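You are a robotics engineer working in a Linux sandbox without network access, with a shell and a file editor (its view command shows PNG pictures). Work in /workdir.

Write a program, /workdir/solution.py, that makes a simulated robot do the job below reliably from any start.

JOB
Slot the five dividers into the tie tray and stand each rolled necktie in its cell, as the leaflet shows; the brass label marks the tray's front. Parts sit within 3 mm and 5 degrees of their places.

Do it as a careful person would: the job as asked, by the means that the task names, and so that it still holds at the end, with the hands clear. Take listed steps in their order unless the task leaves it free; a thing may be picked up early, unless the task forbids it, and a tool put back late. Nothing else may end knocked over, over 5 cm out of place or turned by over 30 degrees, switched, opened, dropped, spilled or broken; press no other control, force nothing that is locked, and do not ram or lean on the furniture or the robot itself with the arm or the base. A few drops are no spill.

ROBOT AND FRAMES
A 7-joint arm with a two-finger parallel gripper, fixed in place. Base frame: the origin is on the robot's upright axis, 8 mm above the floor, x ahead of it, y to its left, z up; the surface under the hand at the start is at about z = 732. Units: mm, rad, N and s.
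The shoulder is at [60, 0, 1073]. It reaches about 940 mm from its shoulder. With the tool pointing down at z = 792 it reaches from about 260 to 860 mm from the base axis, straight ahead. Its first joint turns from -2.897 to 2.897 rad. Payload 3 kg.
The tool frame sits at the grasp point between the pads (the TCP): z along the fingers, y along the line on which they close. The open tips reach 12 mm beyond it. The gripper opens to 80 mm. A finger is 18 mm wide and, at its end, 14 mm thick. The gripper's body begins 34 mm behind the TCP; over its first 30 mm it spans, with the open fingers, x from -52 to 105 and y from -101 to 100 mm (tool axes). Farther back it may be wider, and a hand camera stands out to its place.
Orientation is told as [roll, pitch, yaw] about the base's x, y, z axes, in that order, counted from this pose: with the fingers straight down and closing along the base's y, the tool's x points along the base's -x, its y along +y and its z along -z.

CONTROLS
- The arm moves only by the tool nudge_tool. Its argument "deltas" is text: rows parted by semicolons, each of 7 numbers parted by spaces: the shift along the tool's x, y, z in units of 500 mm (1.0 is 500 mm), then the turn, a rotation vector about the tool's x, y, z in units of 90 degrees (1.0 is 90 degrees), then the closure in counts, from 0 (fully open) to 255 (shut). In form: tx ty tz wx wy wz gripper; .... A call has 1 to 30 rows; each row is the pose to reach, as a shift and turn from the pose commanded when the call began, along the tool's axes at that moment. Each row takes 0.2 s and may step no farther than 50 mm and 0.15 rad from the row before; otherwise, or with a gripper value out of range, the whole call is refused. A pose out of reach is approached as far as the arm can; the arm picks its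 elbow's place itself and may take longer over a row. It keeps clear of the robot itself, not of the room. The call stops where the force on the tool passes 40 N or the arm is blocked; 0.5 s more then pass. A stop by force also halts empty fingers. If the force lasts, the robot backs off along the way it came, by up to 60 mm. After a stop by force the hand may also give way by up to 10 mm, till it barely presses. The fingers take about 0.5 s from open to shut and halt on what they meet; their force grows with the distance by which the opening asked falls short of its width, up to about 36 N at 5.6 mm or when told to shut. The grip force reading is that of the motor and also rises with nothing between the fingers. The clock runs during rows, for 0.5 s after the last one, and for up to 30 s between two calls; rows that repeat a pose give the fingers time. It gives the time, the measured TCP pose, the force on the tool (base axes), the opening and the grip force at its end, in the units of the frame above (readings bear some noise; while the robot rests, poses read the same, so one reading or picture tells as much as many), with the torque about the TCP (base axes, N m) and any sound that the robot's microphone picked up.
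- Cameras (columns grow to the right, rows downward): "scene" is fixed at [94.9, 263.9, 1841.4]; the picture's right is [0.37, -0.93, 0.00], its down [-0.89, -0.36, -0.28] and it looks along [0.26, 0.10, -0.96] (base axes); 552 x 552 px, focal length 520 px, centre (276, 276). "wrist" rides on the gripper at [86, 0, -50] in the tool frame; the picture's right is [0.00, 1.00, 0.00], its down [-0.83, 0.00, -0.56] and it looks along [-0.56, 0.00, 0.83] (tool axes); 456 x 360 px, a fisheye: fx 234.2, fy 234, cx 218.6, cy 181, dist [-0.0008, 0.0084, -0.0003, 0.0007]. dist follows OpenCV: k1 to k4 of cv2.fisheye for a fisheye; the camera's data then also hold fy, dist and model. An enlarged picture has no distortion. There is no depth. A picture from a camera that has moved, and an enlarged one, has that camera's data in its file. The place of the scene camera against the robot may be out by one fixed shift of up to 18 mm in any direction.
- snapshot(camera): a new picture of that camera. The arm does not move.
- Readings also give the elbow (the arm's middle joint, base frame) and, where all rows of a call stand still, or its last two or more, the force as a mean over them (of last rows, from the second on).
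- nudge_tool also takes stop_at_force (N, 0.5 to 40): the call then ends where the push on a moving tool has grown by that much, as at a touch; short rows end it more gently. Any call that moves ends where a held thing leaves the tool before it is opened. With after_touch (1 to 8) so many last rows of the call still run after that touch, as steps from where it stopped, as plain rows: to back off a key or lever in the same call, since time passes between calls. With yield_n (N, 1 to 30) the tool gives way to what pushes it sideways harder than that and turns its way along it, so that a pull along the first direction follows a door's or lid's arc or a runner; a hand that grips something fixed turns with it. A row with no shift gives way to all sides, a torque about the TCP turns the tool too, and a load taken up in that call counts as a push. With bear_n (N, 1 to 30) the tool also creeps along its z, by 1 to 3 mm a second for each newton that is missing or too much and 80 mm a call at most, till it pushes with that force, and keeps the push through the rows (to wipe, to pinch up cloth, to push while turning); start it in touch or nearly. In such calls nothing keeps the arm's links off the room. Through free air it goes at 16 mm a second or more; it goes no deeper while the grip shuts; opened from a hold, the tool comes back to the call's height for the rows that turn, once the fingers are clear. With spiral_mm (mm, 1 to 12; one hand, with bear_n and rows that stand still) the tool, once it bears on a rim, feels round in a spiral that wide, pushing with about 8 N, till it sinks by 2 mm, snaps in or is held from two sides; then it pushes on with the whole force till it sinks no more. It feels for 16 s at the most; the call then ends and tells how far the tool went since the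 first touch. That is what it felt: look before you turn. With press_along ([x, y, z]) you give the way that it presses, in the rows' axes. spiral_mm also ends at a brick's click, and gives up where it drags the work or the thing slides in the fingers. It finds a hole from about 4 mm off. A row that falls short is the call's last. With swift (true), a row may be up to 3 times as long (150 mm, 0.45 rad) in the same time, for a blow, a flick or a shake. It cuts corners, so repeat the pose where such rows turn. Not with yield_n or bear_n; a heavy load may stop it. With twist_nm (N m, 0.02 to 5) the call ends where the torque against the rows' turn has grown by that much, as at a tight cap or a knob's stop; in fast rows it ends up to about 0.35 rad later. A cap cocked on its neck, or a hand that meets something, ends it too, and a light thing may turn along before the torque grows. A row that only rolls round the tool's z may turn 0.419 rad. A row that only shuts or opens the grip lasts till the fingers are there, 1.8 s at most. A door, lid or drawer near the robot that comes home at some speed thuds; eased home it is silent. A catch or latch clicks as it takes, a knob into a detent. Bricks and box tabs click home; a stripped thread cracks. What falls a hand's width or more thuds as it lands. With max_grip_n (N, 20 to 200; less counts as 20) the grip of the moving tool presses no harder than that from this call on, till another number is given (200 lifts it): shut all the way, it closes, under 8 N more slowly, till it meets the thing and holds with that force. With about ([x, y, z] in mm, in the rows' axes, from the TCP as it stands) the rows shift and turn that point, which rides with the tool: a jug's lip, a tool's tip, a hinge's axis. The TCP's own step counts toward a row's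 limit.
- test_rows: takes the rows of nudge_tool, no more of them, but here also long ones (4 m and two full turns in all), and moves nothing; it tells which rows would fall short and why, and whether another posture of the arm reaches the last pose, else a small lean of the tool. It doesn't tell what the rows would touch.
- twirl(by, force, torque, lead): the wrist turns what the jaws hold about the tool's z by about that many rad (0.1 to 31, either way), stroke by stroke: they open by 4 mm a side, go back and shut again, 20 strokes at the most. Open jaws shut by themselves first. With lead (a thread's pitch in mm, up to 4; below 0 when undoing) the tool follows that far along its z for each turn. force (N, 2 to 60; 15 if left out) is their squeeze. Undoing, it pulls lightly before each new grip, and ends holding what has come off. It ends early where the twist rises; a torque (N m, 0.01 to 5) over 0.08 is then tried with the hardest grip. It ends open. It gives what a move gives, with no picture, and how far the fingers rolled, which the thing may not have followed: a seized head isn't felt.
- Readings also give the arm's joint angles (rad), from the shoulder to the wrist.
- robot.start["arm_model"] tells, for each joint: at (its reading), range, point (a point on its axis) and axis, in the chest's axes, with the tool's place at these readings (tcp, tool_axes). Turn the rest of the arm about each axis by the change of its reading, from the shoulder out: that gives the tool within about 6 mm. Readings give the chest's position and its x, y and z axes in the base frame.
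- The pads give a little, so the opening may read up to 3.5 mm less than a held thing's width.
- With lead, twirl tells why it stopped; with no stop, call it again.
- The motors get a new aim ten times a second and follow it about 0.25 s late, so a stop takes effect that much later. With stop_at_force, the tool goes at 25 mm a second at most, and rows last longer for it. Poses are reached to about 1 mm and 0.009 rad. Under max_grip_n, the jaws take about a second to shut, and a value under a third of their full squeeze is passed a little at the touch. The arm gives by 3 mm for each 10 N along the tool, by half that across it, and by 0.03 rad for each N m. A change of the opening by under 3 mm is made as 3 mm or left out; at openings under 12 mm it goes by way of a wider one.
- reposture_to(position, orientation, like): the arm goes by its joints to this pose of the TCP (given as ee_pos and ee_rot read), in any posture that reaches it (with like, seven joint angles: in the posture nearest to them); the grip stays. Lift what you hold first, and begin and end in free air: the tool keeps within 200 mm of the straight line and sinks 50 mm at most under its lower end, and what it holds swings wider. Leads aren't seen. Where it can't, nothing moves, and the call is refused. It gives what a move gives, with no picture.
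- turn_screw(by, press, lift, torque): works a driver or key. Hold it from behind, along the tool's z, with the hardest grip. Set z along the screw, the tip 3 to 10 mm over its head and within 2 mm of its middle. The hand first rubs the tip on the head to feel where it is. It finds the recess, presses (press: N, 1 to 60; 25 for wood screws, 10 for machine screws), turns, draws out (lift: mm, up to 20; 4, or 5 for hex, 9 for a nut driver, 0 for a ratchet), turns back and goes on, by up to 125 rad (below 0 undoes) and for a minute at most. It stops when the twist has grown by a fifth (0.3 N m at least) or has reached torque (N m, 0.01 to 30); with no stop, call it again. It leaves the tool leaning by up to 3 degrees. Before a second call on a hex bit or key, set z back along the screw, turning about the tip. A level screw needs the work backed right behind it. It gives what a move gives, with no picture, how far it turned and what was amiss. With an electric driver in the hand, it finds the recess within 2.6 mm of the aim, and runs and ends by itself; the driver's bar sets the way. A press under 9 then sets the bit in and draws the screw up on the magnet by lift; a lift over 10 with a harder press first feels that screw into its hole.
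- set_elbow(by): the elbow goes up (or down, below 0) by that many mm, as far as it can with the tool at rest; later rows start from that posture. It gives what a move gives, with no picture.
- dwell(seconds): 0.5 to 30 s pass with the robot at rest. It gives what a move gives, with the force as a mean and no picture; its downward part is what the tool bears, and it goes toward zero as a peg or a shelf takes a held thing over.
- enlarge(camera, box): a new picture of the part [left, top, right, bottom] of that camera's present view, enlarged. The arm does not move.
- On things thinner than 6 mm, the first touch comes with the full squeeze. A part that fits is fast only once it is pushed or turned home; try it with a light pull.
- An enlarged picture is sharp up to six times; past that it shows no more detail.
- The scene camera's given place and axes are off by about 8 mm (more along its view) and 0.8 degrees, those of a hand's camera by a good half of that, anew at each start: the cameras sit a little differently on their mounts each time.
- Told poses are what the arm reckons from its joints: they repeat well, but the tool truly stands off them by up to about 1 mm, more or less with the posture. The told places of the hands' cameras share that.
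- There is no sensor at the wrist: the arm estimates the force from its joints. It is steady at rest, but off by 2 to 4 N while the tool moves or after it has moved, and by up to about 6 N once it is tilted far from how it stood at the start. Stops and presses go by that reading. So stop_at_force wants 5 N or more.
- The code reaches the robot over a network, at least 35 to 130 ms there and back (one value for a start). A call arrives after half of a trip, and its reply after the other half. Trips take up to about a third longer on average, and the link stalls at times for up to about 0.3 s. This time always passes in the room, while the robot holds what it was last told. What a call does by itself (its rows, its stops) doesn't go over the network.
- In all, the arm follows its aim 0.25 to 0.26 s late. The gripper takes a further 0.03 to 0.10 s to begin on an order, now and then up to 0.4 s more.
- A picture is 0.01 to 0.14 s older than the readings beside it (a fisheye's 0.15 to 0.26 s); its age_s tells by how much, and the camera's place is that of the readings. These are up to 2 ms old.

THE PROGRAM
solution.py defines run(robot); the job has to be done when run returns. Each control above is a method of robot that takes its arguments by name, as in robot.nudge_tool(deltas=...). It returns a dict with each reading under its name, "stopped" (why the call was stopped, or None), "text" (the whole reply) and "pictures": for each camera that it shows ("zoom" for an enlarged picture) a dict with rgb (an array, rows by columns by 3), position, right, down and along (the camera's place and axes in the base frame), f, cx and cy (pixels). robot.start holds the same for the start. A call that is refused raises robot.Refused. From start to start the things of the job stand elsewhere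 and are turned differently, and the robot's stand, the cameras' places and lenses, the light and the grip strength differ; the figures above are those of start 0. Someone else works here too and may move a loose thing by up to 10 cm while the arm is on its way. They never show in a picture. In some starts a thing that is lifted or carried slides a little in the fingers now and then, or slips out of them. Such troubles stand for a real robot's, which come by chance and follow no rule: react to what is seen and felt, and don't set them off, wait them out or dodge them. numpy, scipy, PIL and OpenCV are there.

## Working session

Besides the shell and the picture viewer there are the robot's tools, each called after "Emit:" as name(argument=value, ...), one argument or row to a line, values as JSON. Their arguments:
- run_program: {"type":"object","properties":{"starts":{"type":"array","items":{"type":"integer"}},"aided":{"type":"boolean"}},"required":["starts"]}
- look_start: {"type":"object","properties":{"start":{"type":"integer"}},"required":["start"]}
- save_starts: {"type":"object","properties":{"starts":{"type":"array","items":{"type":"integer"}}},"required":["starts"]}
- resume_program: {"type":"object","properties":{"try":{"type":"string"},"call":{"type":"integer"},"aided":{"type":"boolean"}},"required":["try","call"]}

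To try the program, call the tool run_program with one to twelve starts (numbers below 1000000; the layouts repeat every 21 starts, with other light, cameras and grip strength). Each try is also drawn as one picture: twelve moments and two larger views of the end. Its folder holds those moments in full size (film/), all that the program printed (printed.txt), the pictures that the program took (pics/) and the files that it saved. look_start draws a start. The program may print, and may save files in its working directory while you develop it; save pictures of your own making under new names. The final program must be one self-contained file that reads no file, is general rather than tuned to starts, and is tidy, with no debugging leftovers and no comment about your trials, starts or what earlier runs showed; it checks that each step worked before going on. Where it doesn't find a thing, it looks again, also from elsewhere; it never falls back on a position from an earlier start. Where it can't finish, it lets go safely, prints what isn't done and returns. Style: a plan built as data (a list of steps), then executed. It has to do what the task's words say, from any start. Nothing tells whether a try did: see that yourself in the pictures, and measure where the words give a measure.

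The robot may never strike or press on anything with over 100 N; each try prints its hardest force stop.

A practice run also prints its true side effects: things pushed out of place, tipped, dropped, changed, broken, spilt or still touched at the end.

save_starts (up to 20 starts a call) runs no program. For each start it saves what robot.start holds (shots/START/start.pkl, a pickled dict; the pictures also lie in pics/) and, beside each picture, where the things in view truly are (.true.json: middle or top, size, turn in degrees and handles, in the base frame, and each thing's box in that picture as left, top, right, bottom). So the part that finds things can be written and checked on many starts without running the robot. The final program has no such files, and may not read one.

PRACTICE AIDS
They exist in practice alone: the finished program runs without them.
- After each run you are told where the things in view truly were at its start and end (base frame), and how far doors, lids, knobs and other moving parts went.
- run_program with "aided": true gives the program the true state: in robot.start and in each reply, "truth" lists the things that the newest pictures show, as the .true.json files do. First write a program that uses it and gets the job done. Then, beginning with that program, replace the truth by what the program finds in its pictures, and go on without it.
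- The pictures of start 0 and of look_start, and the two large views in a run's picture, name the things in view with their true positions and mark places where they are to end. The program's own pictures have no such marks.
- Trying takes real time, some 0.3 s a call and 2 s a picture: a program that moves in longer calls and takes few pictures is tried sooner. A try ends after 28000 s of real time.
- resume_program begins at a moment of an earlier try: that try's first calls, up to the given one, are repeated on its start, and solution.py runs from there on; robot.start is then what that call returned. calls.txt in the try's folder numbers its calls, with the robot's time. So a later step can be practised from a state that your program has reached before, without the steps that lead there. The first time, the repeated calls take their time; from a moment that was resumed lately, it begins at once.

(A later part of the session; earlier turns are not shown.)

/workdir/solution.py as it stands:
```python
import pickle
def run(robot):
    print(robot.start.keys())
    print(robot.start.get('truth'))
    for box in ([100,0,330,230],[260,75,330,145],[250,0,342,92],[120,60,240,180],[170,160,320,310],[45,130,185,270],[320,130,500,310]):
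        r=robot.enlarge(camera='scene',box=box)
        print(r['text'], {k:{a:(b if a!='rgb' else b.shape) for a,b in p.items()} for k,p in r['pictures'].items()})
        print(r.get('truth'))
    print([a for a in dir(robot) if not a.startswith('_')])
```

```bash
cd /workdir; ls runs/004_start13 runs/004_start13/pics; head -c 400 runs/004_start13/printed.txt; cat runs/004_start13/calls.txt; python3 -c "
from PIL import Image
import glob
f=sorted(glob.glob('runs/004_start13/pics/*zoom*.png'))
im=Image.new('RGB',(552*3,552*2))
for j,p in enumerate([f[0],f[1],f[2],f[3],f[4],f[5]]):
    im.paste(Image.open(p),((j%3)*552,(j//3)*552))
im.save('tmp/a.png')
"
```

```text
runs/004_start13:
calls.txt
film
film.png
pics
printed.txt
solution.py

runs/004_start13/pics:
000_scene.json
000_scene.png
000_wrist.json
000_wrist.png
001_zoom.json
001_zoom.png
002_zoom.json
002_zoom.png
003_zoom.json
003_zoom.png
004_zoom.json
004_zoom.png
005_zoom.json
005_zoom.png
006_zoom.json
006_zoom.png
007_zoom.json
007_zoom.png
dict_keys(['stopped', 'text', 'clock', 'ee_pos', 'ee_rot', 'ft_force', 'torque', 'gripper_width', 'gripper_force', 'joint angles', 'elbow', 'chest position', 'chest axes', 'truth', 'pictures', 'arm_model'])
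[{'name': 'tie tray', 'centre': [487.0, 437.0, 769.0], 'size': [284.0, 218.0, 38.0], 'yaw': -50.0, 'tilt': 0, 'foot_top_z': [750.0, 788.0]}, {'name': 'long divider', 'centre': [383.0, 750.0, 771 0.0 s enlarge
2 0.1 s enlarge
3 0.2 s enlarge
4 0.2 s enlarge
5 0.3 s enlarge
6 0.3 s enlarge
7 0.4 s enlarge
```

View /workdir/tmp/a.png

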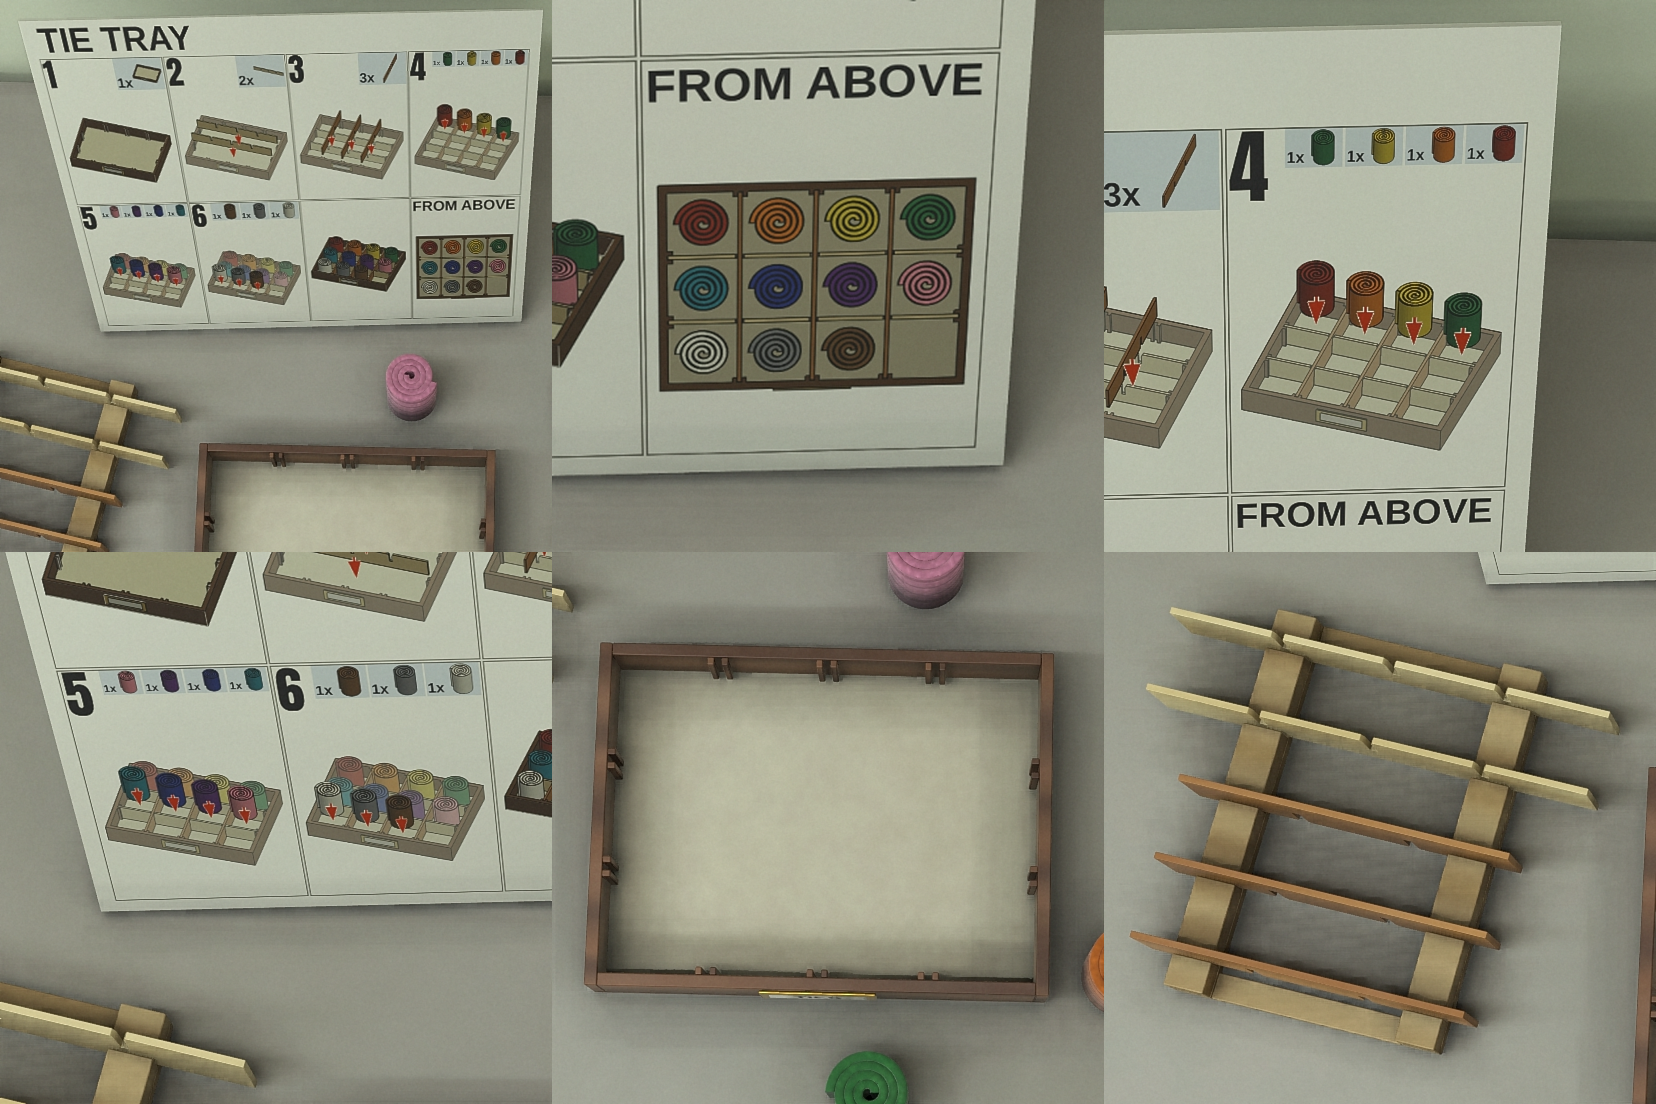

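```bash
cd /workdir
python3 - <<'E'
import json,pickle,numpy as np
S=np.array([60,0,1073.])
for i in list(range(21)):
    t=json.load(open(f'/workdir/shots/{i}/pics/000_scene.true.json'))['things']
    tr=[a for a in t if a['name']=='tie tray'][0]
    ti=np.array([a['centre'] for a in t if 'neck' in a['name']])
    dv=[a for a in t if 'divider' in a['name']]
    out=[]
    for a in dv:
        y=np.radians(a['yaw']); u=np.array([np.cos(y),np.sin(y)]); n=np.array([-u[1],u[0]])
        d=np.array(a['centre'][:2])-S[:2]
        out.append((int(d@n),int(d@u)))
    out.sort()
    r=np.sort(np.hypot(ti[:,0]-60,ti[:,1]))[::-1]
    D=np.linalg.norm(ti[:,None]-ti[None],axis=2)+np.eye(len(ti))*999
    y=np.radians(tr['yaw']); u=np.array([np.cos(y),np.sin(y)]); n=np.array([-u[1],u[0]])
    q=ti[:,:2]-tr['centre'][:2]; q=np.c_[abs(q@u)-142,abs(q@n)-109].clip(0)
    c=np.array(tr['centre'][:2])-S[:2]
    print(i,'div n',[o[0] for o in out],'u',out[0][1],'ties',r[:3].astype(int),'min gap',int(D.min()),'to tray',int(np.hypot(*q.T).min()),'tray r',int(np.hypot(*c)),'az',int(np.degrees(np.arctan2(c[1],c[0]))),'yaw',tr['yaw'])
E
```

```text
0 div n [505, 553, 602, 649, 698] u -283 ties [770 747 724] min gap 76 to tray 54 tray r 537 az 43 yaw -54.0
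1 div n [470, 518, 565, 613, 662] u -345 ties [860 839 791] min gap 78 to tray 58 tray r 679 az 57 yaw -37.0
2 div n [354, 402, 450, 497, 546] u -491 ties [825 808 767] min gap 90 to tray 48 tray r 611 az 50 yaw -45.0
3 div n [415, 463, 511, 559, 607] u -435 ties [854 814 704] min gap 79 to tray 56 tray r 584 az 44 yaw 52.0
4 div n [478, 525, 573, 622, 669] u -219 ties [888 726 720] min gap 84 to tray 88 tray r 504 az 47 yaw -62.0
5 div n [519, 568, 616, 664, 712] u -261 ties [799 762 757] min gap 84 to tray 50 tray r 572 az 51 yaw -44.0
6 div n [339, 387, 435, 484, 531] u -576 ties [739 675 646] min gap 80 to tray 51 tray r 601 az 59 yaw -52.0
7 div n [248, 296, 344, 392, 440] u -691 ties [809 673 663] min gap 88 to tray 72 tray r 579 az 63 yaw -135.0
8 div n [477, 526, 573, 622, 669] u -561 ties [753 735 664] min gap 86 to tray 50 tray r 619 az 28 yaw -90.0
9 div n [375, 423, 471, 519, 567] u -434 ties [896 808 794] min gap 107 to tray 43 tray r 569 az 41 yaw -51.0
10 div n [347, 396, 443, 492, 539] u -646 ties [748 734 725] min gap 111 to tray 54 tray r 570 az 19 yaw -95.0
11 div n [575, 622, 671, 719, 767] u -287 ties [812 803 678] min gap 94 to tray 47 tray r 673 az 63 yaw 53.0
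12 div n [331, 379, 427, 475, 523] u -597 ties [876 781 725] min gap 85 to tray 81 tray r 644 az 62 yaw 140.0
13 div n [492, 541, 589, 637, 685] u -511 ties [803 780 741] min gap 84 to tray 47 tray r 610 az 45 yaw -50.0
14 div n [470, 519, 566, 615, 663] u -174 ties [897 820 739] min gap 81 to tray 51 tray r 536 az 31 yaw -50.0
15 div n [434, 482, 530, 578, 627] u -548 ties [797 717 708] min gap 82 to tray 60 tray r 594 az 64 yaw -51.0
16 div n [250, 298, 345, 394, 442] u -738 ties [807 692 667] min gap 79 to tray 46 tray r 555 az -11 yaw -130.0
17 div n [370, 418, 466, 515, 562] u -500 ties [787 730 719] min gap 85 to tray 65 tray r 602 az 53 yaw 49.0
18 div n [641, 689, 736, 785, 833] u -193 ties [868 861 780] min gap 90 to tray 58 tray r 622 az 49 yaw -52.0
19 div n [515, 562, 611, 658, 706] u -258 ties [793 791 718] min gap 87 to tray 48 tray r 541 az 48 yaw -44.0
20 div n [662, 710, 758, 806, 854] u -169 ties [887 751 654] min gap 91 to tray 99 tray r 588 az 51 yaw -148.0
```

View /workdir/runs/004_start13/film.png

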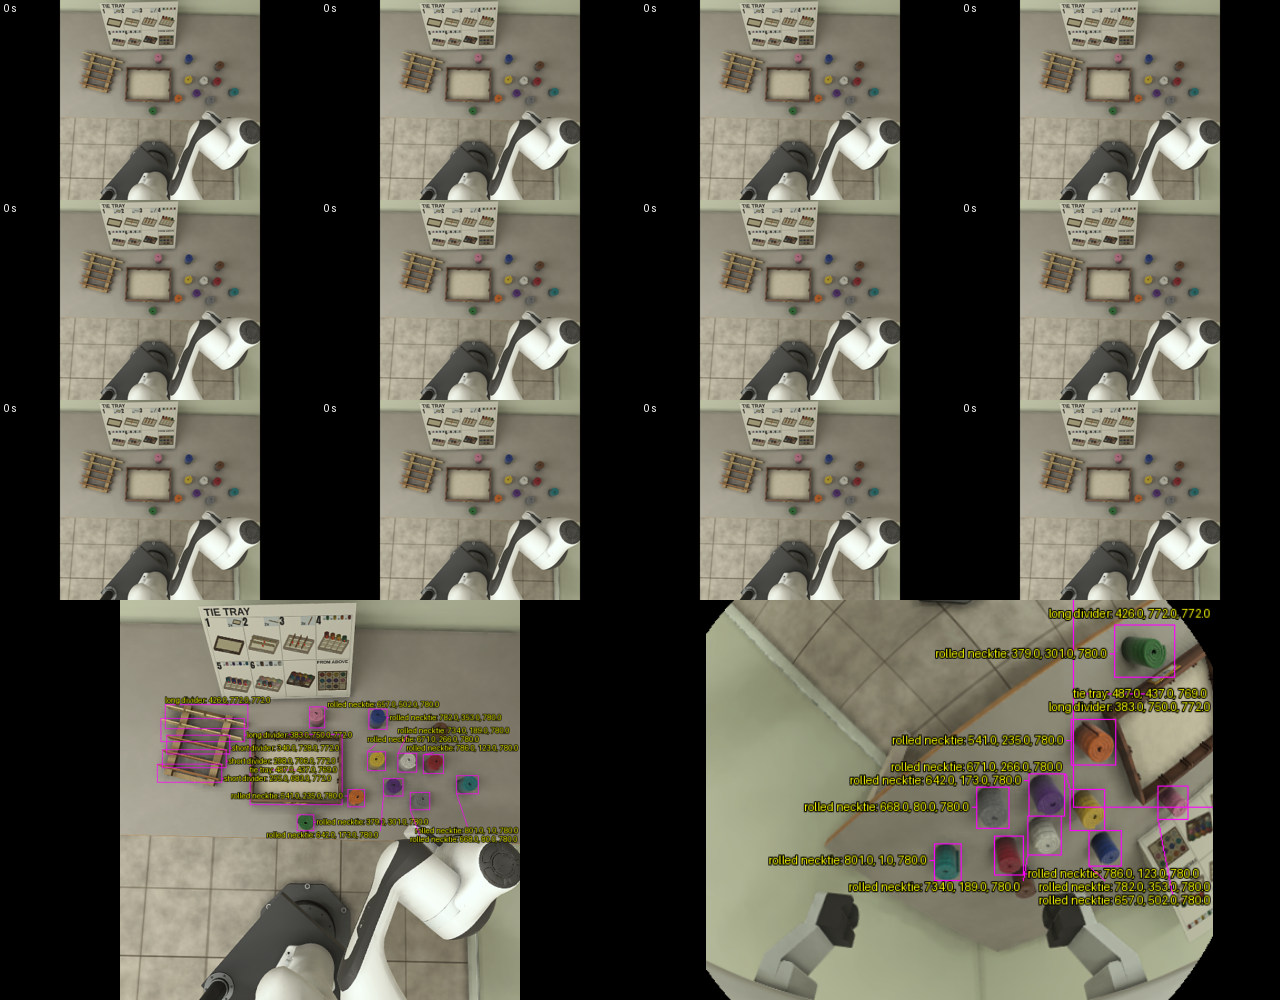

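```bash
cd /workdir; mkdir -p dev; cat > dev/base0.py <<'E'
import time, pickle
import numpy as np, cv2
from scipy.spatial.transform import Rotation as Rot
DOWN=np.diag([-1.,1.,-1.])
def rz(a): return Rot.from_rotvec([0,0,a]).as_matrix()
def rv(v): return Rot.from_rotvec(v).as_matrix()
def lg(R): return Rot.from_matrix(R).as_rotvec()
class A:
    def __init__(s,robot):
        s.r=robot; s.last=robot.start; s.g=0
    @property
    def p(s): return np.array(s.last['ee_pos'])
    @property
    def R(s): return Rot.from_euler('xyz',s.last['ee_rot']).as_matrix()@DOWN
    def rows(s,p,R,step=45,turn=.14,hold=0):
        d=s.R.T@(np.array(p)-s.p); w=lg(s.R.T@R)
        n=int(max(1,np.ceil(max(np.linalg.norm(d)/step,np.linalg.norm(w)/turn))))
        fr=[(i+1)/n for i in range(n)]+[1]*hold
        return '; '.join(' '.join('%.6f'%x for x in np.r_[d*f/500,w*f/(np.pi/2)])+' %d'%s.g for f in fr)
    def go(s,p,R,step=45,turn=.14,hold=0,**kw):
        t=time.time()
        s.last=s.r.nudge_tool(deltas=s.rows(p,R,step,turn,hold),**kw)
        print('go err',(s.p-p).round(1),lg(s.R@R.T).round(4),'F',s.last['ft_force'],'T',s.last['torque'],'w',s.last['gripper_width'],s.last['gripper_force'],s.last['stopped'],'clk',s.last['clock'],'real %.1f'%(time.time()-t),list(s.last.get('pictures',{})),s.last['joint angles'])
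        return s.last
    def zoom(s,cam,box):
        t=time.time()
        r=s.r.enlarge(camera=cam,box=[int(b) for b in box]); z=r['pictures']['zoom']
        print('zoom',cam,box,z['rgb'].shape,{k:v for k,v in z.items() if k!='rgb'},'real %.1f'%(time.time()-t))
        return z
E
cat dev/base0.py > solution.py; cat >> solution.py <<'E'
def run(robot):
    a=A(robot); T=robot.start['truth']
    tray=T[0]; c=np.array(tray['centre']); y=np.radians(tray['yaw'])
    R=rz(y+np.pi/2)@DOWN
    r=a.go(c+[0,0,220],R); print(r['text']); print(r.keys())
    r=robot.snapshot(camera='wrist'); print(r['text'], r.keys())
    a.zoom('wrist',[0,0,456,360]); a.zoom('wrist',[100,0,340,200]); a.zoom('wrist',[60,200,400,360]); a.zoom('wrist',[80,240,156,300])
    a.go(c+[0,0,220],R); a.go(c+[0,0,220],R)
    d=T[1]; dc=np.array(d['centre']); y=np.radians(d['yaw']); R=rz(y+np.pi)@DOWN
    print(robot.test_rows(deltas=a.rows(dc+[0,0,100],R))['text'])
    print(robot.test_rows(deltas=a.rows(dc+[0,0,10],R))['text'])
    d=T[4]; dc=np.array(d['centre'])
    a.go(dc+[0,0,200],R); robot.snapshot(camera='wrist');  a.zoom('wrist',[100,0,340,200])
    a.go(dc+[0,0,80],R); robot.snapshot(camera='wrist')
    a.g=170; a.go(dc+[0,0,45],R,hold=2); robot.snapshot(camera='wrist'); a.zoom('wrist',[140,200,292,320]); a.zoom('wrist',[140,60,292,180]); robot.snapshot(camera='scene')
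    # show the hand to the scene camera
    a.g=0
    a.go(dc+[0,0,300],R)
    R=rz(0.7)@DOWN
    a.go([500,400,1100],R)
    R2=rz(0.7)@rv([0,-1.5,0])@DOWN
    a.go([600,480,1250],R2); robot.snapshot(camera='scene')
    R2=R2@rz(-1.57)
    a.go([600,480,1250],R2); robot.snapshot(camera='scene')
    a.g=255; a.go([600,480,1250],R2,hold=3); robot.snapshot(camera='scene')
E
```

```text
(no output)
```

Emit:
run_program(
  starts=[13],
  aided=true,
)

```text
start 13: the program ran to its end; ended at 27 s after 28 calls; force stops 0; side effects: none; picture: runs/005_start13/film.png
truly, at the start (base frame, mm): tie tray middle [487.0, 437.0, 769.0], turned -50.0 degrees; long divider middle [383.0, 750.0, 772.0], turned -62.0 degrees; long divider middle [426.0, 772.0, 772.0], turned -62.0 degrees; short divider middle [255.0, 683.0, 772.0], turned -62.0 degrees; short divider middle [298.0, 706.0, 772.0], turned -62.0 degrees; short divider middle [340.0, 728.0, 772.0], turned -62.0 degrees; rolled necktie middle [786.0, 123.0, 780.0], turned 64.0 degrees; rolled necktie middle [541.0, 235.0, 780.0], turned 22.0 degrees; rolled necktie middle [671.0, 266.0, 780.0], turned -157.0 degrees; rolled necktie middle [379.0, 301.0, 780.0], turned -49.0 degrees; rolled necktie middle [801.0, 1.0, 780.0], turned -87.0 degrees; rolled necktie middle [782.0, 353.0, 780.0], turned 124.0 degrees; rolled necktie middle [642.0, 173.0, 780.0], turned 129.0 degrees; rolled necktie middle [657.0, 502.0, 780.0], turned 115.0 degrees; rolled necktie middle [734.0, 189.0, 780.0], turned 96.0 degrees; rolled necktie middle [668.0, 80.0, 780.0], turned 92.0 degrees
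truly, at the end (base frame, mm): tie tray middle [487.0, 437.0, 769.0], turned -50.0 degrees; long divider middle [383.0, 750.0, 772.0], turned -62.0 degrees; long divider middle [426.0, 772.0, 772.0], turned -62.0 degrees; short divider middle [255.0, 683.0, 772.0], turned -62.0 degrees; short divider middle [298.0, 706.0, 772.0], turned -62.0 degrees; short divider middle [340.0, 728.0, 772.0], turned -62.0 degrees; rolled necktie middle [786.0, 123.0, 780.0], turned 64.0 degrees; rolled necktie middle [541.0, 235.0, 780.0], turned 22.0 degrees; rolled necktie middle [379.0, 301.0, 780.0], turned -49.0 degrees; rolled necktie middle [801.0, 1.0, 780.0], turned -87.0 degrees; rolled necktie middle [782.0, 353.0, 780.0], turned 124.0 degrees; rolled necktie middle [642.0, 173.0, 780.0], turned 129.0 degrees; rolled necktie middle [734.0, 189.0, 780.0], turned 96.0 degrees; rolled necktie middle [668.0, 80.0, 780.0], turned 92.0 degrees; rolled necktie middle [875.0, 175.0, 780.0], turned -97.0 degrees
uld fall short: row 10 (row 10: the arm is stretched; short by 19.0 mm and 0.07 rad; no clear posture reaches the last pose from here; it does with the tool turned by [0.506, -0.157, 0.0] rad about the base axes)
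go err [ 0.  -0.8 -1. ] [-0.0054 -0.0006  0.0015] F [0.3, 0.1, 0.1] T [0.08, 0.05, 0.03] w 80.1 0.2 None clk 8.7 real 0.8 [] [0.852, 0.819, 0.602, 1.232, -0.457, 1.229, -0.604]
zoom wrist [100, 0, 340, 200] (456, 456, 3) {'position': array([ 337.6,  630. , 1020.8]), 'right': array([-0.8829, -0.4697,  0.0022]), 'down': array([-0.3882,  0.7322,  0.5597]), 'along': array([-0.2645,  0.4932, -0.8288]), 'f': 312.6, 'cx': 224.4, 'cy': 386.4, 'age_s': 0.232} real 0.4
go err [-0.3  1.5  0.3] [ 0.0041 -0.0012 -0.0035] F [-0.2, -0.5, 0.5] T [0.27, -0.03, 0.17] w 80.1 0.1 None clk 9.9 real 0.4 [] [0.876, 0.963, 0.538, 1.286, -0.513, 1.025, -0.569]
go err [ 0.8 -0.5 -0.8] [0.0018 0.0009 0.0035] F [-0.8, 0.1, 0.8] T [0.02, 0.07, 0.16] w 26.2 0.1 None clk 11.1 real 0.4 [] [0.887, 1.018, 0.517, 1.279, -0.531, 0.977, -0.571]
zoom wrist [140, 200, 292, 320] (456, 456, 3) {'position': array([339.2, 630.2, 866.1]), 'right': array([-8.813e-01, -4.725e-01, -1.000e-04]), 'down': array([-0.3902,  0.7275,  0.5644]), 'along': array([-0.2667,  0.4974, -0.8255]), 'f': 593.1, 'cx': 236.1, 'cy': -5.6, 'age_s': 0.235} real 0.4
zoom wrist [140, 60, 292, 180] (456, 456, 3) {'position': array([339.2, 630.2, 866.1]), 'right': array([-0.8813, -0.4725, -0.    ]), 'down': array([-0.3901,  0.7275,  0.5644]), 'along': array([-0.2667,  0.4974, -0.8255]), 'f': 613.8, 'cx': 236.3, 'cy': 411.4, 'age_s': 0.218} real 0.4
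go err [-0.1  0.5  0. ] [-0.0049  0.0008 -0.0045] F [-0.7, -0.1, 0.3] T [0.1, -0.1, 0.04] w 80.1 0.1 None clk 13.9 real 0.9 [] [0.904, 0.771, 0.595, 1.03, -0.403, 1.45, -0.644]
go err [ 0.2 -0.6 -2.1] [ 0.0069  0.0058 -0.003 ] F [1.1, 0.3, 0.7] T [0.12, 0.03, 0.08] w 80.1 0.1 None clk 16.4 real 1.0 [] [0.344, 0.133, 0.41, 1.845, -0.049, 1.176, 0.075]
go err [-1.1  1.8  1.6] [-0.0035 -0.0045  0.0072] F [3.7, 1.1, 2.1] T [-0.44, 0.22, 0.44] w 80.1 0.1 None clk 22.1 real 2.2 [] [-0.559, 1.07, 1.695, 1.857, -2.553, 0.616, 1.522]
go err [-0.2 -0.3  0.7] [ 0.0029 -0.0015  0.0003] F [3.7, -0.1, 0.1] T [-0.19, 0.05, 0.43] w 80.1 0.2 None clk 25.1 real 2.4 [] [-0.504, 0.483, 1.37, 1.761, -2.648, 0.335, 0.632]
go err [ 0.2  0.  -0.3] [-0.0029  0.0054  0.0003] F [3.5, 0.8, 1.9] T [-0.35, 0.22, 0.35] w 0.0 29.4 None clk 26.5 real 0.5 [] [-0.496, 0.482, 1.36, 1.756, -2.632, 0.326, 0.621]
```

```bash
cd /workdir; cut -c1-420 runs/005_start13/printed.txt | head -40; ls runs/005_start13/pics | grep png | tr '\n' ' '; cat > dev/mont.py <<'E'
import sys
from PIL import Image, ImageDraw
def mont(files,out,cols=3,size=552):
    rows=(len(files)+cols-1)//cols
    im=Image.new('RGB',(size*cols,size*rows))
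    for j,p in enumerate(files):
        a=Image.open(p) if isinstance(p,str) else Image.fromarray(p)
        k=size/max(a.size); a=a.convert('RGB').resize((int(a.size[0]*k),int(a.size[1]*k)),Image.LANCZOS)
        if isinstance(p,str): ImageDraw.Draw(a).text((2,2),p[-32:],fill=(255,255,0))
        im.paste(a,((j%cols)*size,(j//cols)*size))
    im.save(out)
if __name__=='__main__':
    mont(sys.argv[3:],'/workdir/tmp/a.png',int(sys.argv[1]),int(sys.argv[2]))
E
python3 dev/mont.py 4 456 $(ls runs/005_start13/pics/*.png | tail -n +3)
```

```text
go err [ 0.7 -0.4  0.5] [ 0.0023  0.0019 -0.0011] F [0.8, 1.2, -0.4] T [0.0, 0.03, 0.0] w 80.1 0.0 None clk 3.4 real 1.1 [] [0.424, 0.291, 0.398, 1.927, -0.134, 0.948, 0.188]
clock: 3.4
ee_pos: [487.7, 436.6, 989.5]
ee_rot: [0.003, 0.0, 0.697]
ft_force: [0.8, 1.2, -0.4]
torque: [0.0, 0.03, 0.0]
gripper_width: 80.1
gripper_force: 0.0
joint angles: [0.424, 0.291, 0.398, 1.927, -0.134, 0.948, 0.188]
elbow: [196.2, 96.0, 1354.1]
joints allow a turn about the tool's z of: [1.92, -4.363]
chest position: [-0.1, -0.2, 1073.2]
chest axes: [[1.0, 0.0, 0.0], [0.0, 1.0, 0.0], [0.0, 0.0, 1.0]]
dict_keys(['stopped', 'text', 'clock', 'ee_pos', 'ee_rot', 'ft_force', 'torque', 'gripper_width', 'gripper_force', 'joint angles', 'elbow', "joints allow a turn about the tool's z of", 'chest position', 'chest axes', 'truth', 'pictures'])
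taken dict_keys(['stopped', 'text', 'taken', 'truth', 'pictures'])
zoom wrist [0, 0, 456, 360] (456, 456, 3) {'position': array([ 422.4,  381.2, 1039. ]), 'right': array([-0.6407,  0.7678,  0.004 ]), 'down': array([0.6363, 0.528 , 0.5624]), 'along': array([ 0.4297,  0.3629, -0.8268]), 'f': 106.3, 'cx': 227.8, 'cy': 227.8, 'age_s': 0.238} real 0.4
zoom wrist [100, 0, 340, 200] (456, 456, 3) {'position': array([ 422.4,  381.2, 1039. ]), 'right': array([-0.6406,  0.7679,  0.004 ]), 'down': array([0.6363, 0.528 , 0.5624]), 'along': array([ 0.4298,  0.3629, -0.8268]), 'f': 312.6, 'cx': 224.4, 'cy': 386.4, 'age_s': 0.231} real 0.4
zoom wrist [60, 200, 400, 360] (456, 456, 3) {'position': array([ 422.4,  381.1, 1039. ]), 'right': array([-0.6406,  0.7679,  0.004 ]), 'down': array([0.6364, 0.5279, 0.5624]), 'along': array([ 0.4298,  0.3628, -0.8268]), 'f': 191.4, 'cx': 203.1, 'cy': 95.3, 'age_s': 0.224} real 0.4
zoom wrist [80, 240, 156, 300] (456, 456, 3) {'position': array([ 422.5,  381.1, 1039. ]), 'right': array([-0.6405,  0.7679,  0.004 ]), 'down': array([0.6364, 0.5279, 0.5624]), 'along': array([ 0.4298,  0.3628, -0.8268]), 'f': 975.2, 'cx': 729.0, 'cy': -214.2, 'age_s': 0.227} real 0.4
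go err [-0.3  0.9  0. ] [ 0.0023  0.0019 -0.0031] F [0.6, -0.3, -1.3] T [0.17, 0.04, -0.02] w 80.1 0.1 None clk 5.2 real 0.5 [] [0.426, 0.293, 0.398, 1.927, -0.134, 0.948, 0.192]
go err [0.1 0.3 0.2] [-0.0038 -0.0032  0.0049] F [-0.2, 0.6, -0.9] T [0.11, -0.03, -0.08] w 80.1 0.0 None clk 6.0 real 0.4 [] [0.428, 0.293, 0.396, 1.927, -0.145, 0.949, 0.19]
would fall short: row 10 (row 10: the arm is stretched; short by 12.0 mm and 0.052 rad; no clear posture reaches the last pose from here; it does with the tool turned by [0.244, -0.471, 0.0] rad about the base axes)
would fall short: row 10 (row 10: the arm is stretched; short by 19.0 mm and 0.07 rad; no clear posture reaches the last pose from here; it does with the tool turned by [0.506, -0.157, 0.0] rad about the base axes)
go err [ 0.  -0.8 -1. ] [-0.0054 -0.0006  0.0015] F [0.3, 0.1, 0.1] T [0.08, 0.05, 0.03] w 80.1 0.2 None clk 8.7 real 0.8 [] [0.852, 0.819, 0.602, 1.232, -0.457, 1.229, -0.604]
zoom wrist [100, 0, 340, 200] (456, 456, 3) {'position': array([ 337.6,  630. , 1020.8]), 'right': array([-0.8829, -0.4697,  0.0022]), 'down': array([-0.3882,  0.7322,  0.5597]), 'along': array([-0.2645,  0.4932, -0.8288]), 'f': 312.6, 'cx': 224.4, 'cy': 386.4, 'age_s': 0.232} real 0.4
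go err [-0.3  1.5  0.3] [ 0.0041 -0.0012 -0.0035] F [-0.2, -0.5, 0.5] T [0.27, -0.03, 0.17] w 80.1 0.1 None clk 9.9 real 0.4 [] [0.876, 0.963, 0.538, 1.286, -0.513, 1.025, -0.569]
go err [ 0.8 -0.5 -0.8] [0.0018 0.0009 0.0035] F [-0.8, 0.1, 0.8] T [0.02, 0.07, 0.16] w 26.2 0.1 None clk 11.1 real 0.4 [] [0.887, 1.018, 0.517, 1.279, -0.531, 0.977, -0.571]
zoom wrist [140, 200, 292, 320] (456, 456, 3) {'position': array([339.2, 630.2, 866.1]), 'right': array([-8.813e-01, -4.725e-01, -1.000e-04]), 'down': array([-0.3902,  0.7275,  0.5644]), 'along': array([-0.2667,  0.4974, -0.8255]), 'f': 593.1, 'cx': 236.1, 'cy': -5.6, 'age_s': 0.235} real 0.4
zoom wrist [140, 60, 292, 180] (456, 456, 3) {'position': array([339.2, 630.2, 866.1]), 'right': array([-0.8813, -0.4725, -0.    ]), 'down': array([-0.3901,  0.7275,  0.5644]), 'along': array([-0.2667,  0.4974, -0.8255]), 'f': 613.8, 'cx': 236.3, 'cy': 411.4, 'age_s': 0.218} real 0.4
go err [-0.1  0.5  0. ] [-0.0049  0.0008 -0.0045] F [-0.7, -0.1, 0.3] T [0.1, -0.1, 0.04] w 80.1 0.1 None clk 13.9 real 0.9 [] [0.904, 0.771, 0.595, 1.03, -0.403, 1.45, -0.644]
go err [ 0.2 -0.6 -2.1] [ 0.0069  0.0058 -0.003 ] F [1.1, 0.3, 0.7] T [0.12, 0.03, 0.08] w 80.1 0.1 None clk 16.4 real 1.0 [] [0.344, 0.133, 0.41, 1.845, -0.049, 1.176, 0.075]
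go err [-1.1  1.8  1.6] [-0.0035 -0.0045  0.0072] F [3.7, 1.1, 2.1] T [-0.44, 0.22, 0.44] w 80.1 0.1 None clk 22.1 real 2.2 [] [-0.559, 1.07, 1.695, 1.857, -2.553, 0.616, 1.522]
go err [-0.2 -0.3  0.7] [ 0.0029 -0.0015  0.0003] F [3.7, -0.1, 0.1] T [-0.19, 0.05, 0.43] w 80.1 0.2 None clk 25.1 real 2.4 [] [-0.504, 0.483, 1.37, 1.761, -2.648, 0.335, 0.632]
go err [ 0.2  0.  -0.3] [-0.0029  0.0054  0.0003] F [3.5, 0.8, 1.9] T [-0.35, 0.22, 0.35] w 0.0 29.4 None clk 26.5 real 0.5 [] [-0.496, 0.482, 1.36, 1.756, -2.632, 0.326, 0.621]
000_scene.png 000_wrist.png 002_wrist.png 003_zoom.png 004_zoom.png 005_zoom.png 006_zoom.png 013_wrist.png 014_zoom.png 016_wrist.png 019_wrist.png 020_zoom.png 021_zoom.png 022_scene.png 028_scene.png 030_scene.png 032_scene.png 
```

View /workdir/tmp/a.png

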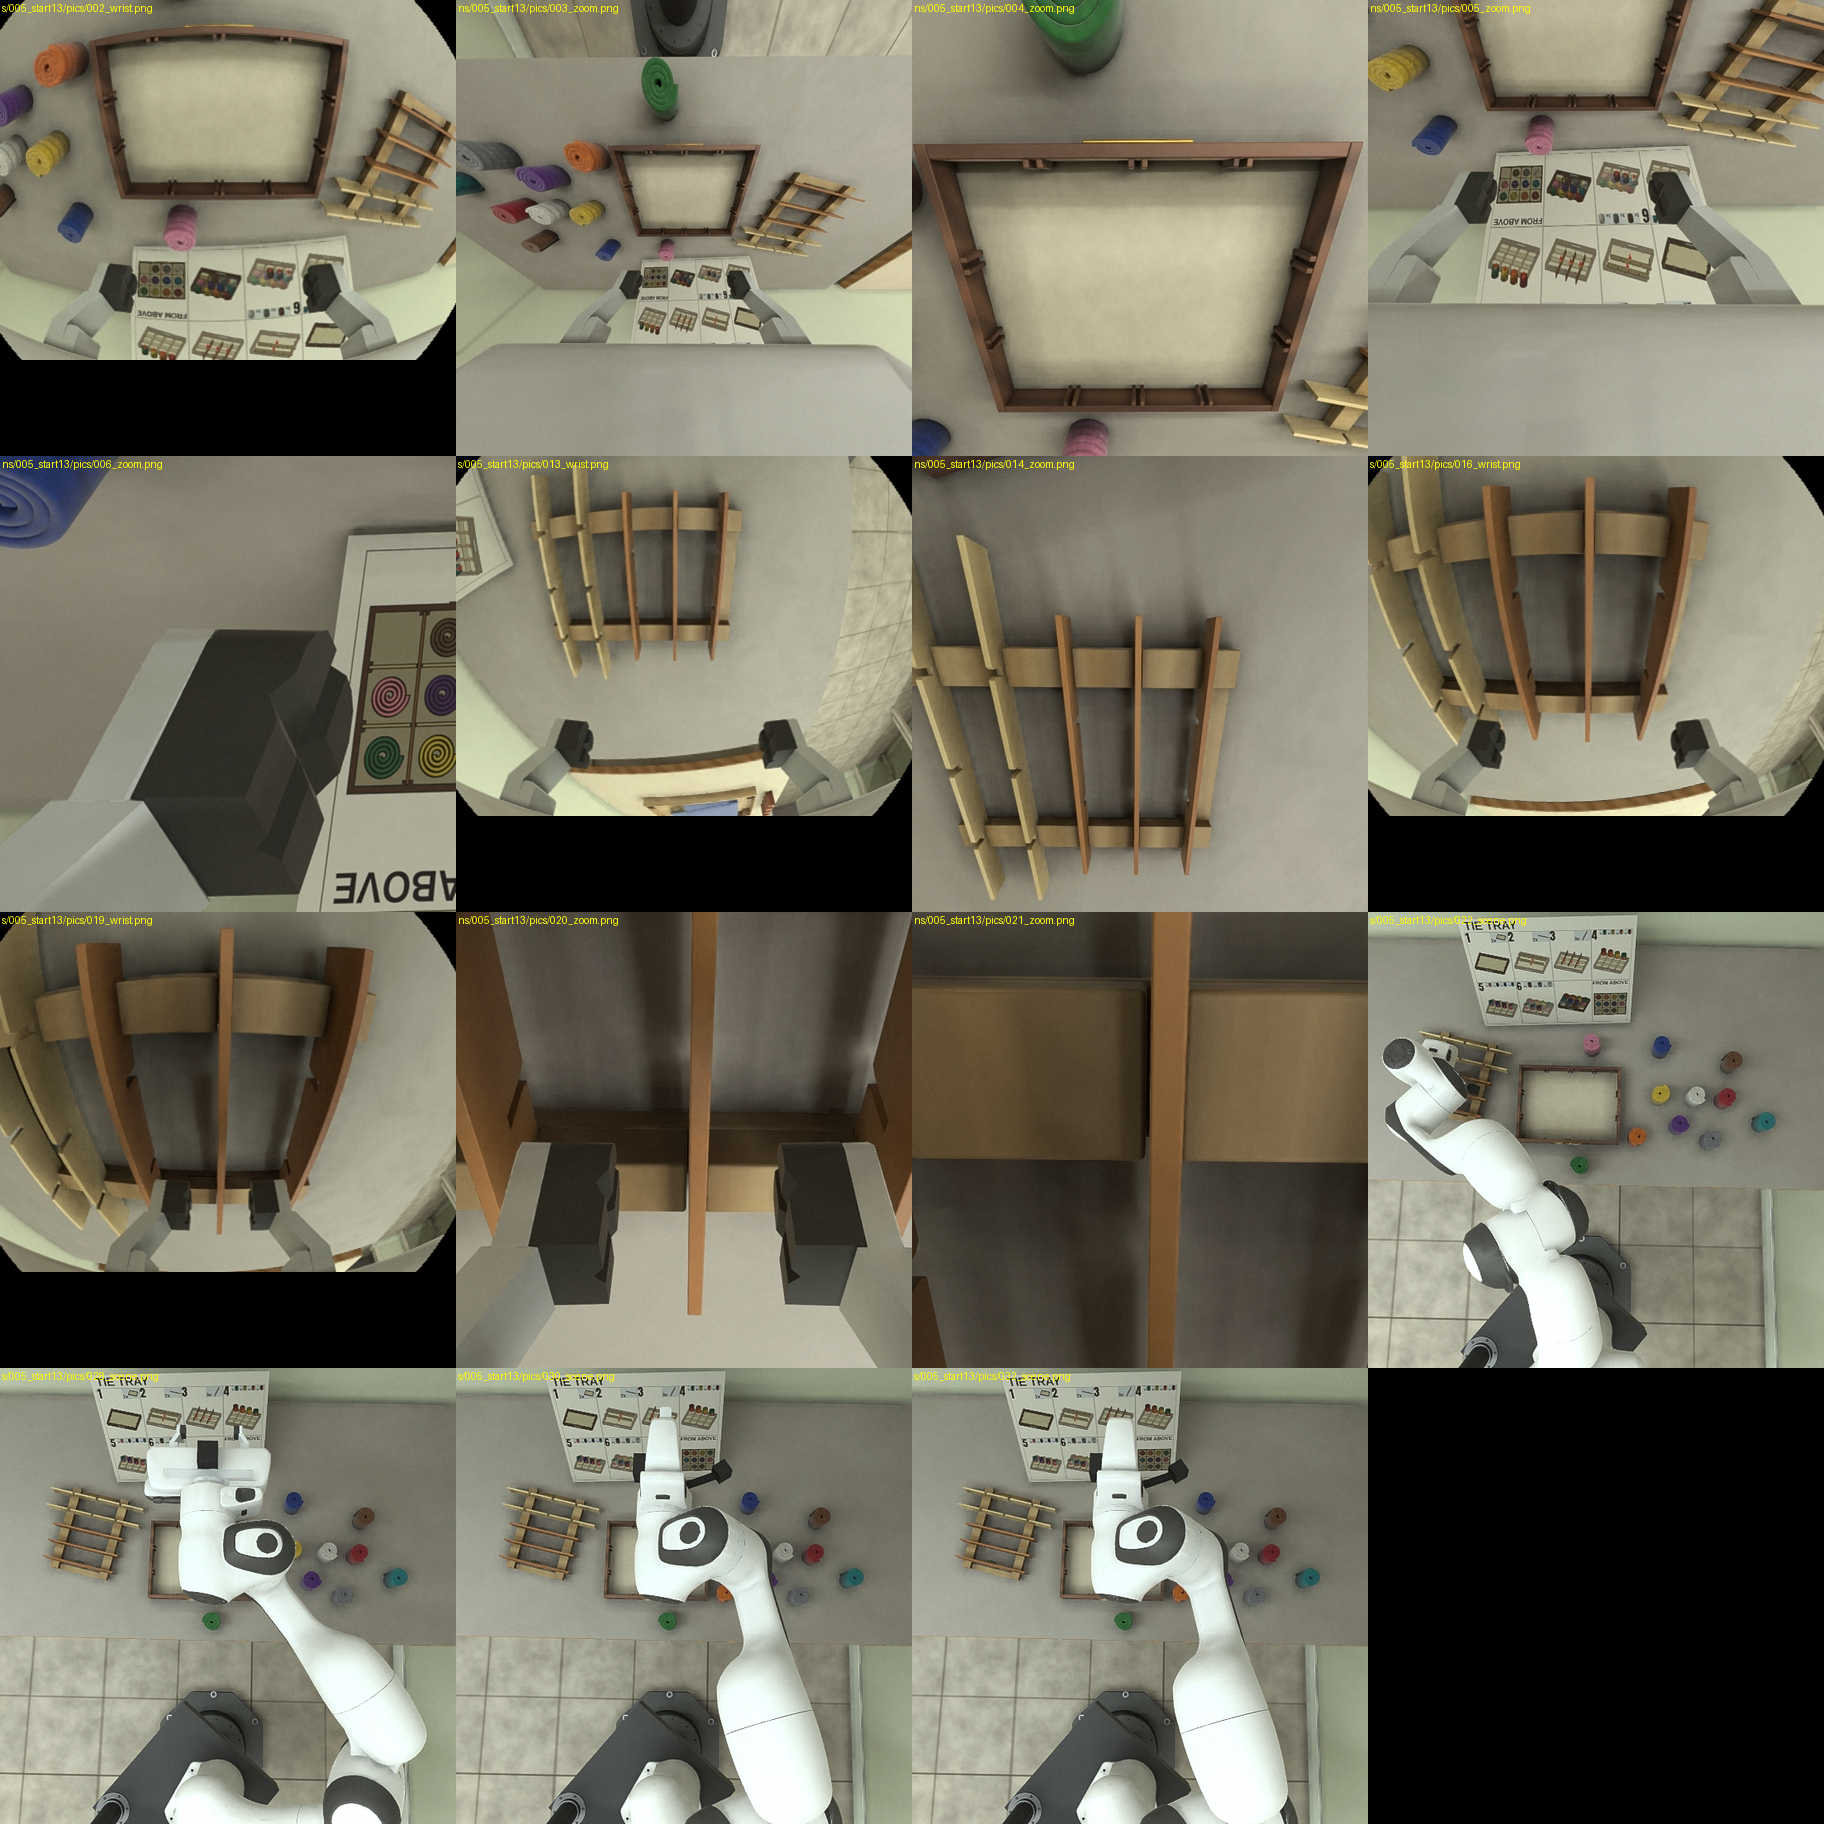

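```bash
cd /workdir; cat >> dev/base0.py <<'E'
def fish(W,xy):
    r=np.hypot(*xy.T); th=np.arctan(r); k=W['dist']
    td=th*(1+k[0]*th**2+k[1]*th**4+k[2]*th**6+k[3]*th**8)
    return xy*(td/np.maximum(r,1e-9))[:,None]*[W['f'],W['fy']]+[W['cx'],W['cy']]
def wz(a,pt,half):
    W=a.r.start['pictures']['wrist']
    Rc=a.R@np.array([[0,1,0],[-.827,0,-.562],[-.562,0,.827]]).T
    pc=a.p+a.R@[86,0,-50]
    q=(np.array(pt)-pc)@Rc; u=fish(W,(q[:2]/q[2])[None])[0]
    try: return a.zoom('wrist',np.r_[u-half,u+half].round())
    except a.r.Refused as e: print('refused',u,e)
E
cat dev/base0.py > solution.py; cat >> solution.py <<'E'
def run(robot):
    a=A(robot); T=robot.start['truth']
    tray=T[0]; c=np.array(tray['centre']); y=np.radians(tray['yaw']); Rt=rz(y)
    R=rz(y+np.pi/2)@DOWN
    P=c+[0,0,80]
    a.go(c+[0,0,200],R)
    a.go(P,R)
    def show(tag): print('@',tag,(a.p-P).round(1),(lg(a.R@R.T)*1000).round(1),a.last['joint angles'],a.last['ft_force'],a.last['clock'])
    for i in range(4):
        a.last=robot.nudge_tool(deltas='0 0 0 0 0 0 0'); show('zero')
    for i in range(2):
        a.last=robot.dwell(seconds=2); show('dwell')
    for s in [1]*8+[-1]*10:
        a.last=robot.nudge_tool(deltas='0 0 0 0 0 %f 0'%(s*0.001/(np.pi/2))); show('yaw%+d'%-s)
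    for s in [1]*8+[-1]*10:
        d=a.R.T@[.3*s,0,0]/500
        a.last=robot.nudge_tool(deltas='%f %f %f 0 0 0 0'%tuple(d)); show('x%+d'%s)
    for i in range(14):
        d=a.R.T@(P-a.p)*.5/500; w=lg(a.R.T@R)*.5/(np.pi/2)
        a.last=robot.nudge_tool(deltas='%f %f %f %f %f %f 0'%(*d,*w)); show('servo')
    # slots
    a.go(c+Rt@[0,100+60,90],R); wz(a,c+Rt@[0,100,19],20)
    a.go(c+Rt@[0,70,50],R); wz(a,c+Rt@[0,100,5],45);  robot.snapshot(camera='wrist')
    R2=rz(y)@DOWN
    a.go(c+Rt@[100,33,100],R2)
    a.go(c+Rt@[134+70,33.5,90],R2); wz(a,c+Rt@[134,33.5,19],20); wz(a,c+Rt@[134,100,19],40)
    a.go(c+Rt@[0,-80,100],R); wz(a,c+Rt@[0,-109,5],70)
    for k in (7,8,9):
        t=np.array(T[k]['centre']); print(T[k])
        a.go(t+[86,0,120],DOWN); wz(a,t+[0,0,30],45)
        a.go(t+[0,0,70],DOWN); wz(a,t+[0,0,10],70)
        a.go(t+[0,0,120],DOWN)
    for b in ([-40,-40,60,60],[200,-60,260,20],[200.5,100.5,220.5,120.5],[200,100,206,106]):
        try: a.zoom('wrist',b)
        except robot.Refused as e: print('refused',b,e)
    for b in ([-40,-40,60,60],[100,-60,200,40]):
        try: a.zoom('scene',b)
        except robot.Refused as e: print('refused',b,e)
E
```

```text
(no output)
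```

Emit:
run_program(
  starts=[13],
  aided=true,
)

```text
start 13: the program ran to its end; ended at 74 s after 90 calls; force stops 0; side effects: none; picture: runs/006_start13/film.png
truly, at the start (base frame, mm): tie tray middle [487.0, 437.0, 769.0], turned -50.0 degrees; long divider middle [383.0, 750.0, 772.0], turned -62.0 degrees; long divider middle [426.0, 772.0, 772.0], turned -62.0 degrees; short divider middle [255.0, 683.0, 772.0], turned -62.0 degrees; short divider middle [298.0, 706.0, 772.0], turned -62.0 degrees; short divider middle [340.0, 728.0, 772.0], turned -62.0 degrees; rolled necktie middle [786.0, 123.0, 780.0], turned 64.0 degrees; rolled necktie middle [541.0, 235.0, 780.0], turned 22.0 degrees; rolled necktie middle [671.0, 266.0, 780.0], turned -157.0 degrees; rolled necktie middle [379.0, 301.0, 780.0], turned -49.0 degrees; rolled necktie middle [801.0, 1.0, 780.0], turned -87.0 degrees; rolled necktie middle [782.0, 353.0, 780.0], turned 124.0 degrees; rolled necktie middle [642.0, 173.0, 780.0], turned 129.0 degrees; rolled necktie middle [657.0, 502.0, 780.0], turned 115.0 degrees; rolled necktie middle [734.0, 189.0, 780.0], turned 96.0 degrees; rolled necktie middle [668.0, 80.0, 780.0], turned 92.0 degrees
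truly, at the end (base frame, mm): tie tray middle [487.0, 437.0, 769.0], turned -50.0 degrees; long divider middle [383.0, 750.0, 772.0], turned -62.0 degrees; long divider middle [426.0, 772.0, 772.0], turned -62.0 degrees; short divider middle [255.0, 683.0, 772.0], turned -62.0 degrees; short divider middle [298.0, 706.0, 772.0], turned -62.0 degrees; short divider middle [340.0, 728.0, 772.0], turned -62.0 degrees; rolled necktie middle [786.0, 123.0, 780.0], turned 64.0 degrees; rolled necktie middle [541.0, 235.0, 780.0], turned 22.0 degrees; rolled necktie middle [671.0, 266.0, 780.0], turned -157.0 degrees; rolled necktie middle [379.0, 301.0, 780.0], turned -49.0 degrees; rolled necktie middle [801.0, 1.0, 780.0], turned -87.0 degrees; rolled necktie middle [782.0, 353.0, 780.0], turned 124.0 degrees; rolled necktie middle [642.0, 173.0, 780.0], turned 129.0 degrees; rolled necktie middle [657.0, 502.0, 780.0], turned 115.0 degrees; rolled necktie middle [734.0, 189.0, 780.0], turned 96.0 degrees; rolled necktie middle [668.0, 80.0, 780.0], turned 92.0 degrees
 from 0 to 360
go err [ 0.9 -0.9 -1.5] [-0.003  0.002 -0.002] F [0.6, 0.9, 0.7] T [-0.07, 0.07, 0.08] w 80.1 0.0 None clk 68.4 real 0.6 [] [0.333, 0.642, 0.084, 1.74, -0.075, 0.764, 0.457]
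zoom wrist [150. 127. 290. 267.] (456, 456, 3) {'position': array([586.7, 265. , 898.6]), 'right': array([ 0.0011,  1.    , -0.0023]), 'down': array([8.283e-01, 4.000e-04, 5.602e-01]), 'along': array([ 0.5602, -0.0026, -0.8283]), 'f': 705.2, 'cx': 223.1, 'cy': 173.0, 'age_s': 0.237} real 0.5
go err [ 0.1 -0.1  0.9] [ 0.003 -0.005 -0.001] F [0.4, 1.7, 0.0] T [0.07, 0.02, 0.08] w 80.1 0.0 None clk 69.5 real 0.4 [] [0.328, 0.55, 0.093, 1.747, -0.065, 0.841, 0.452]
{'name': 'rolled necktie', 'centre': [379.0, 301.0, 780.0], 'size': [50.0, 50.0, 60.0], 'yaw': -49.0, 'tilt': 0, 'foot_top_z': [750.0, 810.0]}
go err [-0.8 -0.3 -0.6] [ 0.002 -0.004  0.005] F [1.4, 0.8, 0.5] T [0.11, 0.29, 0.06] w 80.1 0.1 None clk 71.3 real 0.5 [] [0.457, 0.148, 0.18, 2.386, -0.047, 0.606, 0.667]
refused [219.58007612  41.97551513] -3 is not a number from 0 to 360
go err [ 0.  -0.5  1.4] [-0.002  0.001  0.004] F [0.1, 1.5, 0.6] T [-0.09, -0.06, 0.2] w 80.1 0.0 None clk 72.5 real 0.4 [] [0.522, 0.126, 0.222, 2.604, -0.068, 0.419, 0.799]
zoom wrist [150. 125. 290. 265.] (456, 456, 3) {'position': array([293.3, 299.9, 901.3]), 'right': array([-0.0044,  1.    , -0.001 ]), 'down': array([0.8287, 0.0043, 0.5596]), 'along': array([ 0.5596,  0.0017, -0.8287]), 'f': 707.0, 'cx': 222.9, 'cy': 179.7, 'age_s': 0.219} real 0.4
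go err [0.1 0.5 0.4] [-0.002  0.003 -0.004] F [-0.1, -0.4, -1.1] T [0.3, 0.01, -0.01] w 80.1 0.1 None clk 73.5 real 0.3 [] [0.517, -0.012, 0.241, 2.597, 0.007, 0.56, 0.756]
refused [-40, -40, 60, 60] -40 is not a number from 0 to 456
refused [200, -60, 260, 20] -60 is not a number from 0 to 360
zoom wrist [200.5, 100.5, 220.5, 120.5] (456, 456, 3) {'position': array([293.7, 301.9, 950.4]), 'right': array([ 0.0038,  1.    , -0.0011]), 'down': array([ 0.8294, -0.0025,  0.5587]), 'along': array([ 0.5587, -0.003 , -0.8294]), 'f': 1701.1, 'cx': 293.1, 'cy': 762.3, 'age_s': 0.235} real 0.4
zoom wrist [200, 100, 206, 106] (456, 456, 3) {'position': array([293.7, 301.9, 950.3]), 'right': array([ 0.0038,  1.    , -0.0012]), 'down': array([ 0.8294, -0.0024,  0.5586]), 'along': array([ 0.5586, -0.0031, -0.8294]), 'f': 1701.1, 'cx': 331.2, 'cy': 805.1, 'age_s': 0.228} real 0.4
refused [-40, -40, 60, 60] -40 is not a number from 0 to 552
refused [100, -60, 200, 40] -60 is not a number from 0 to 552
```

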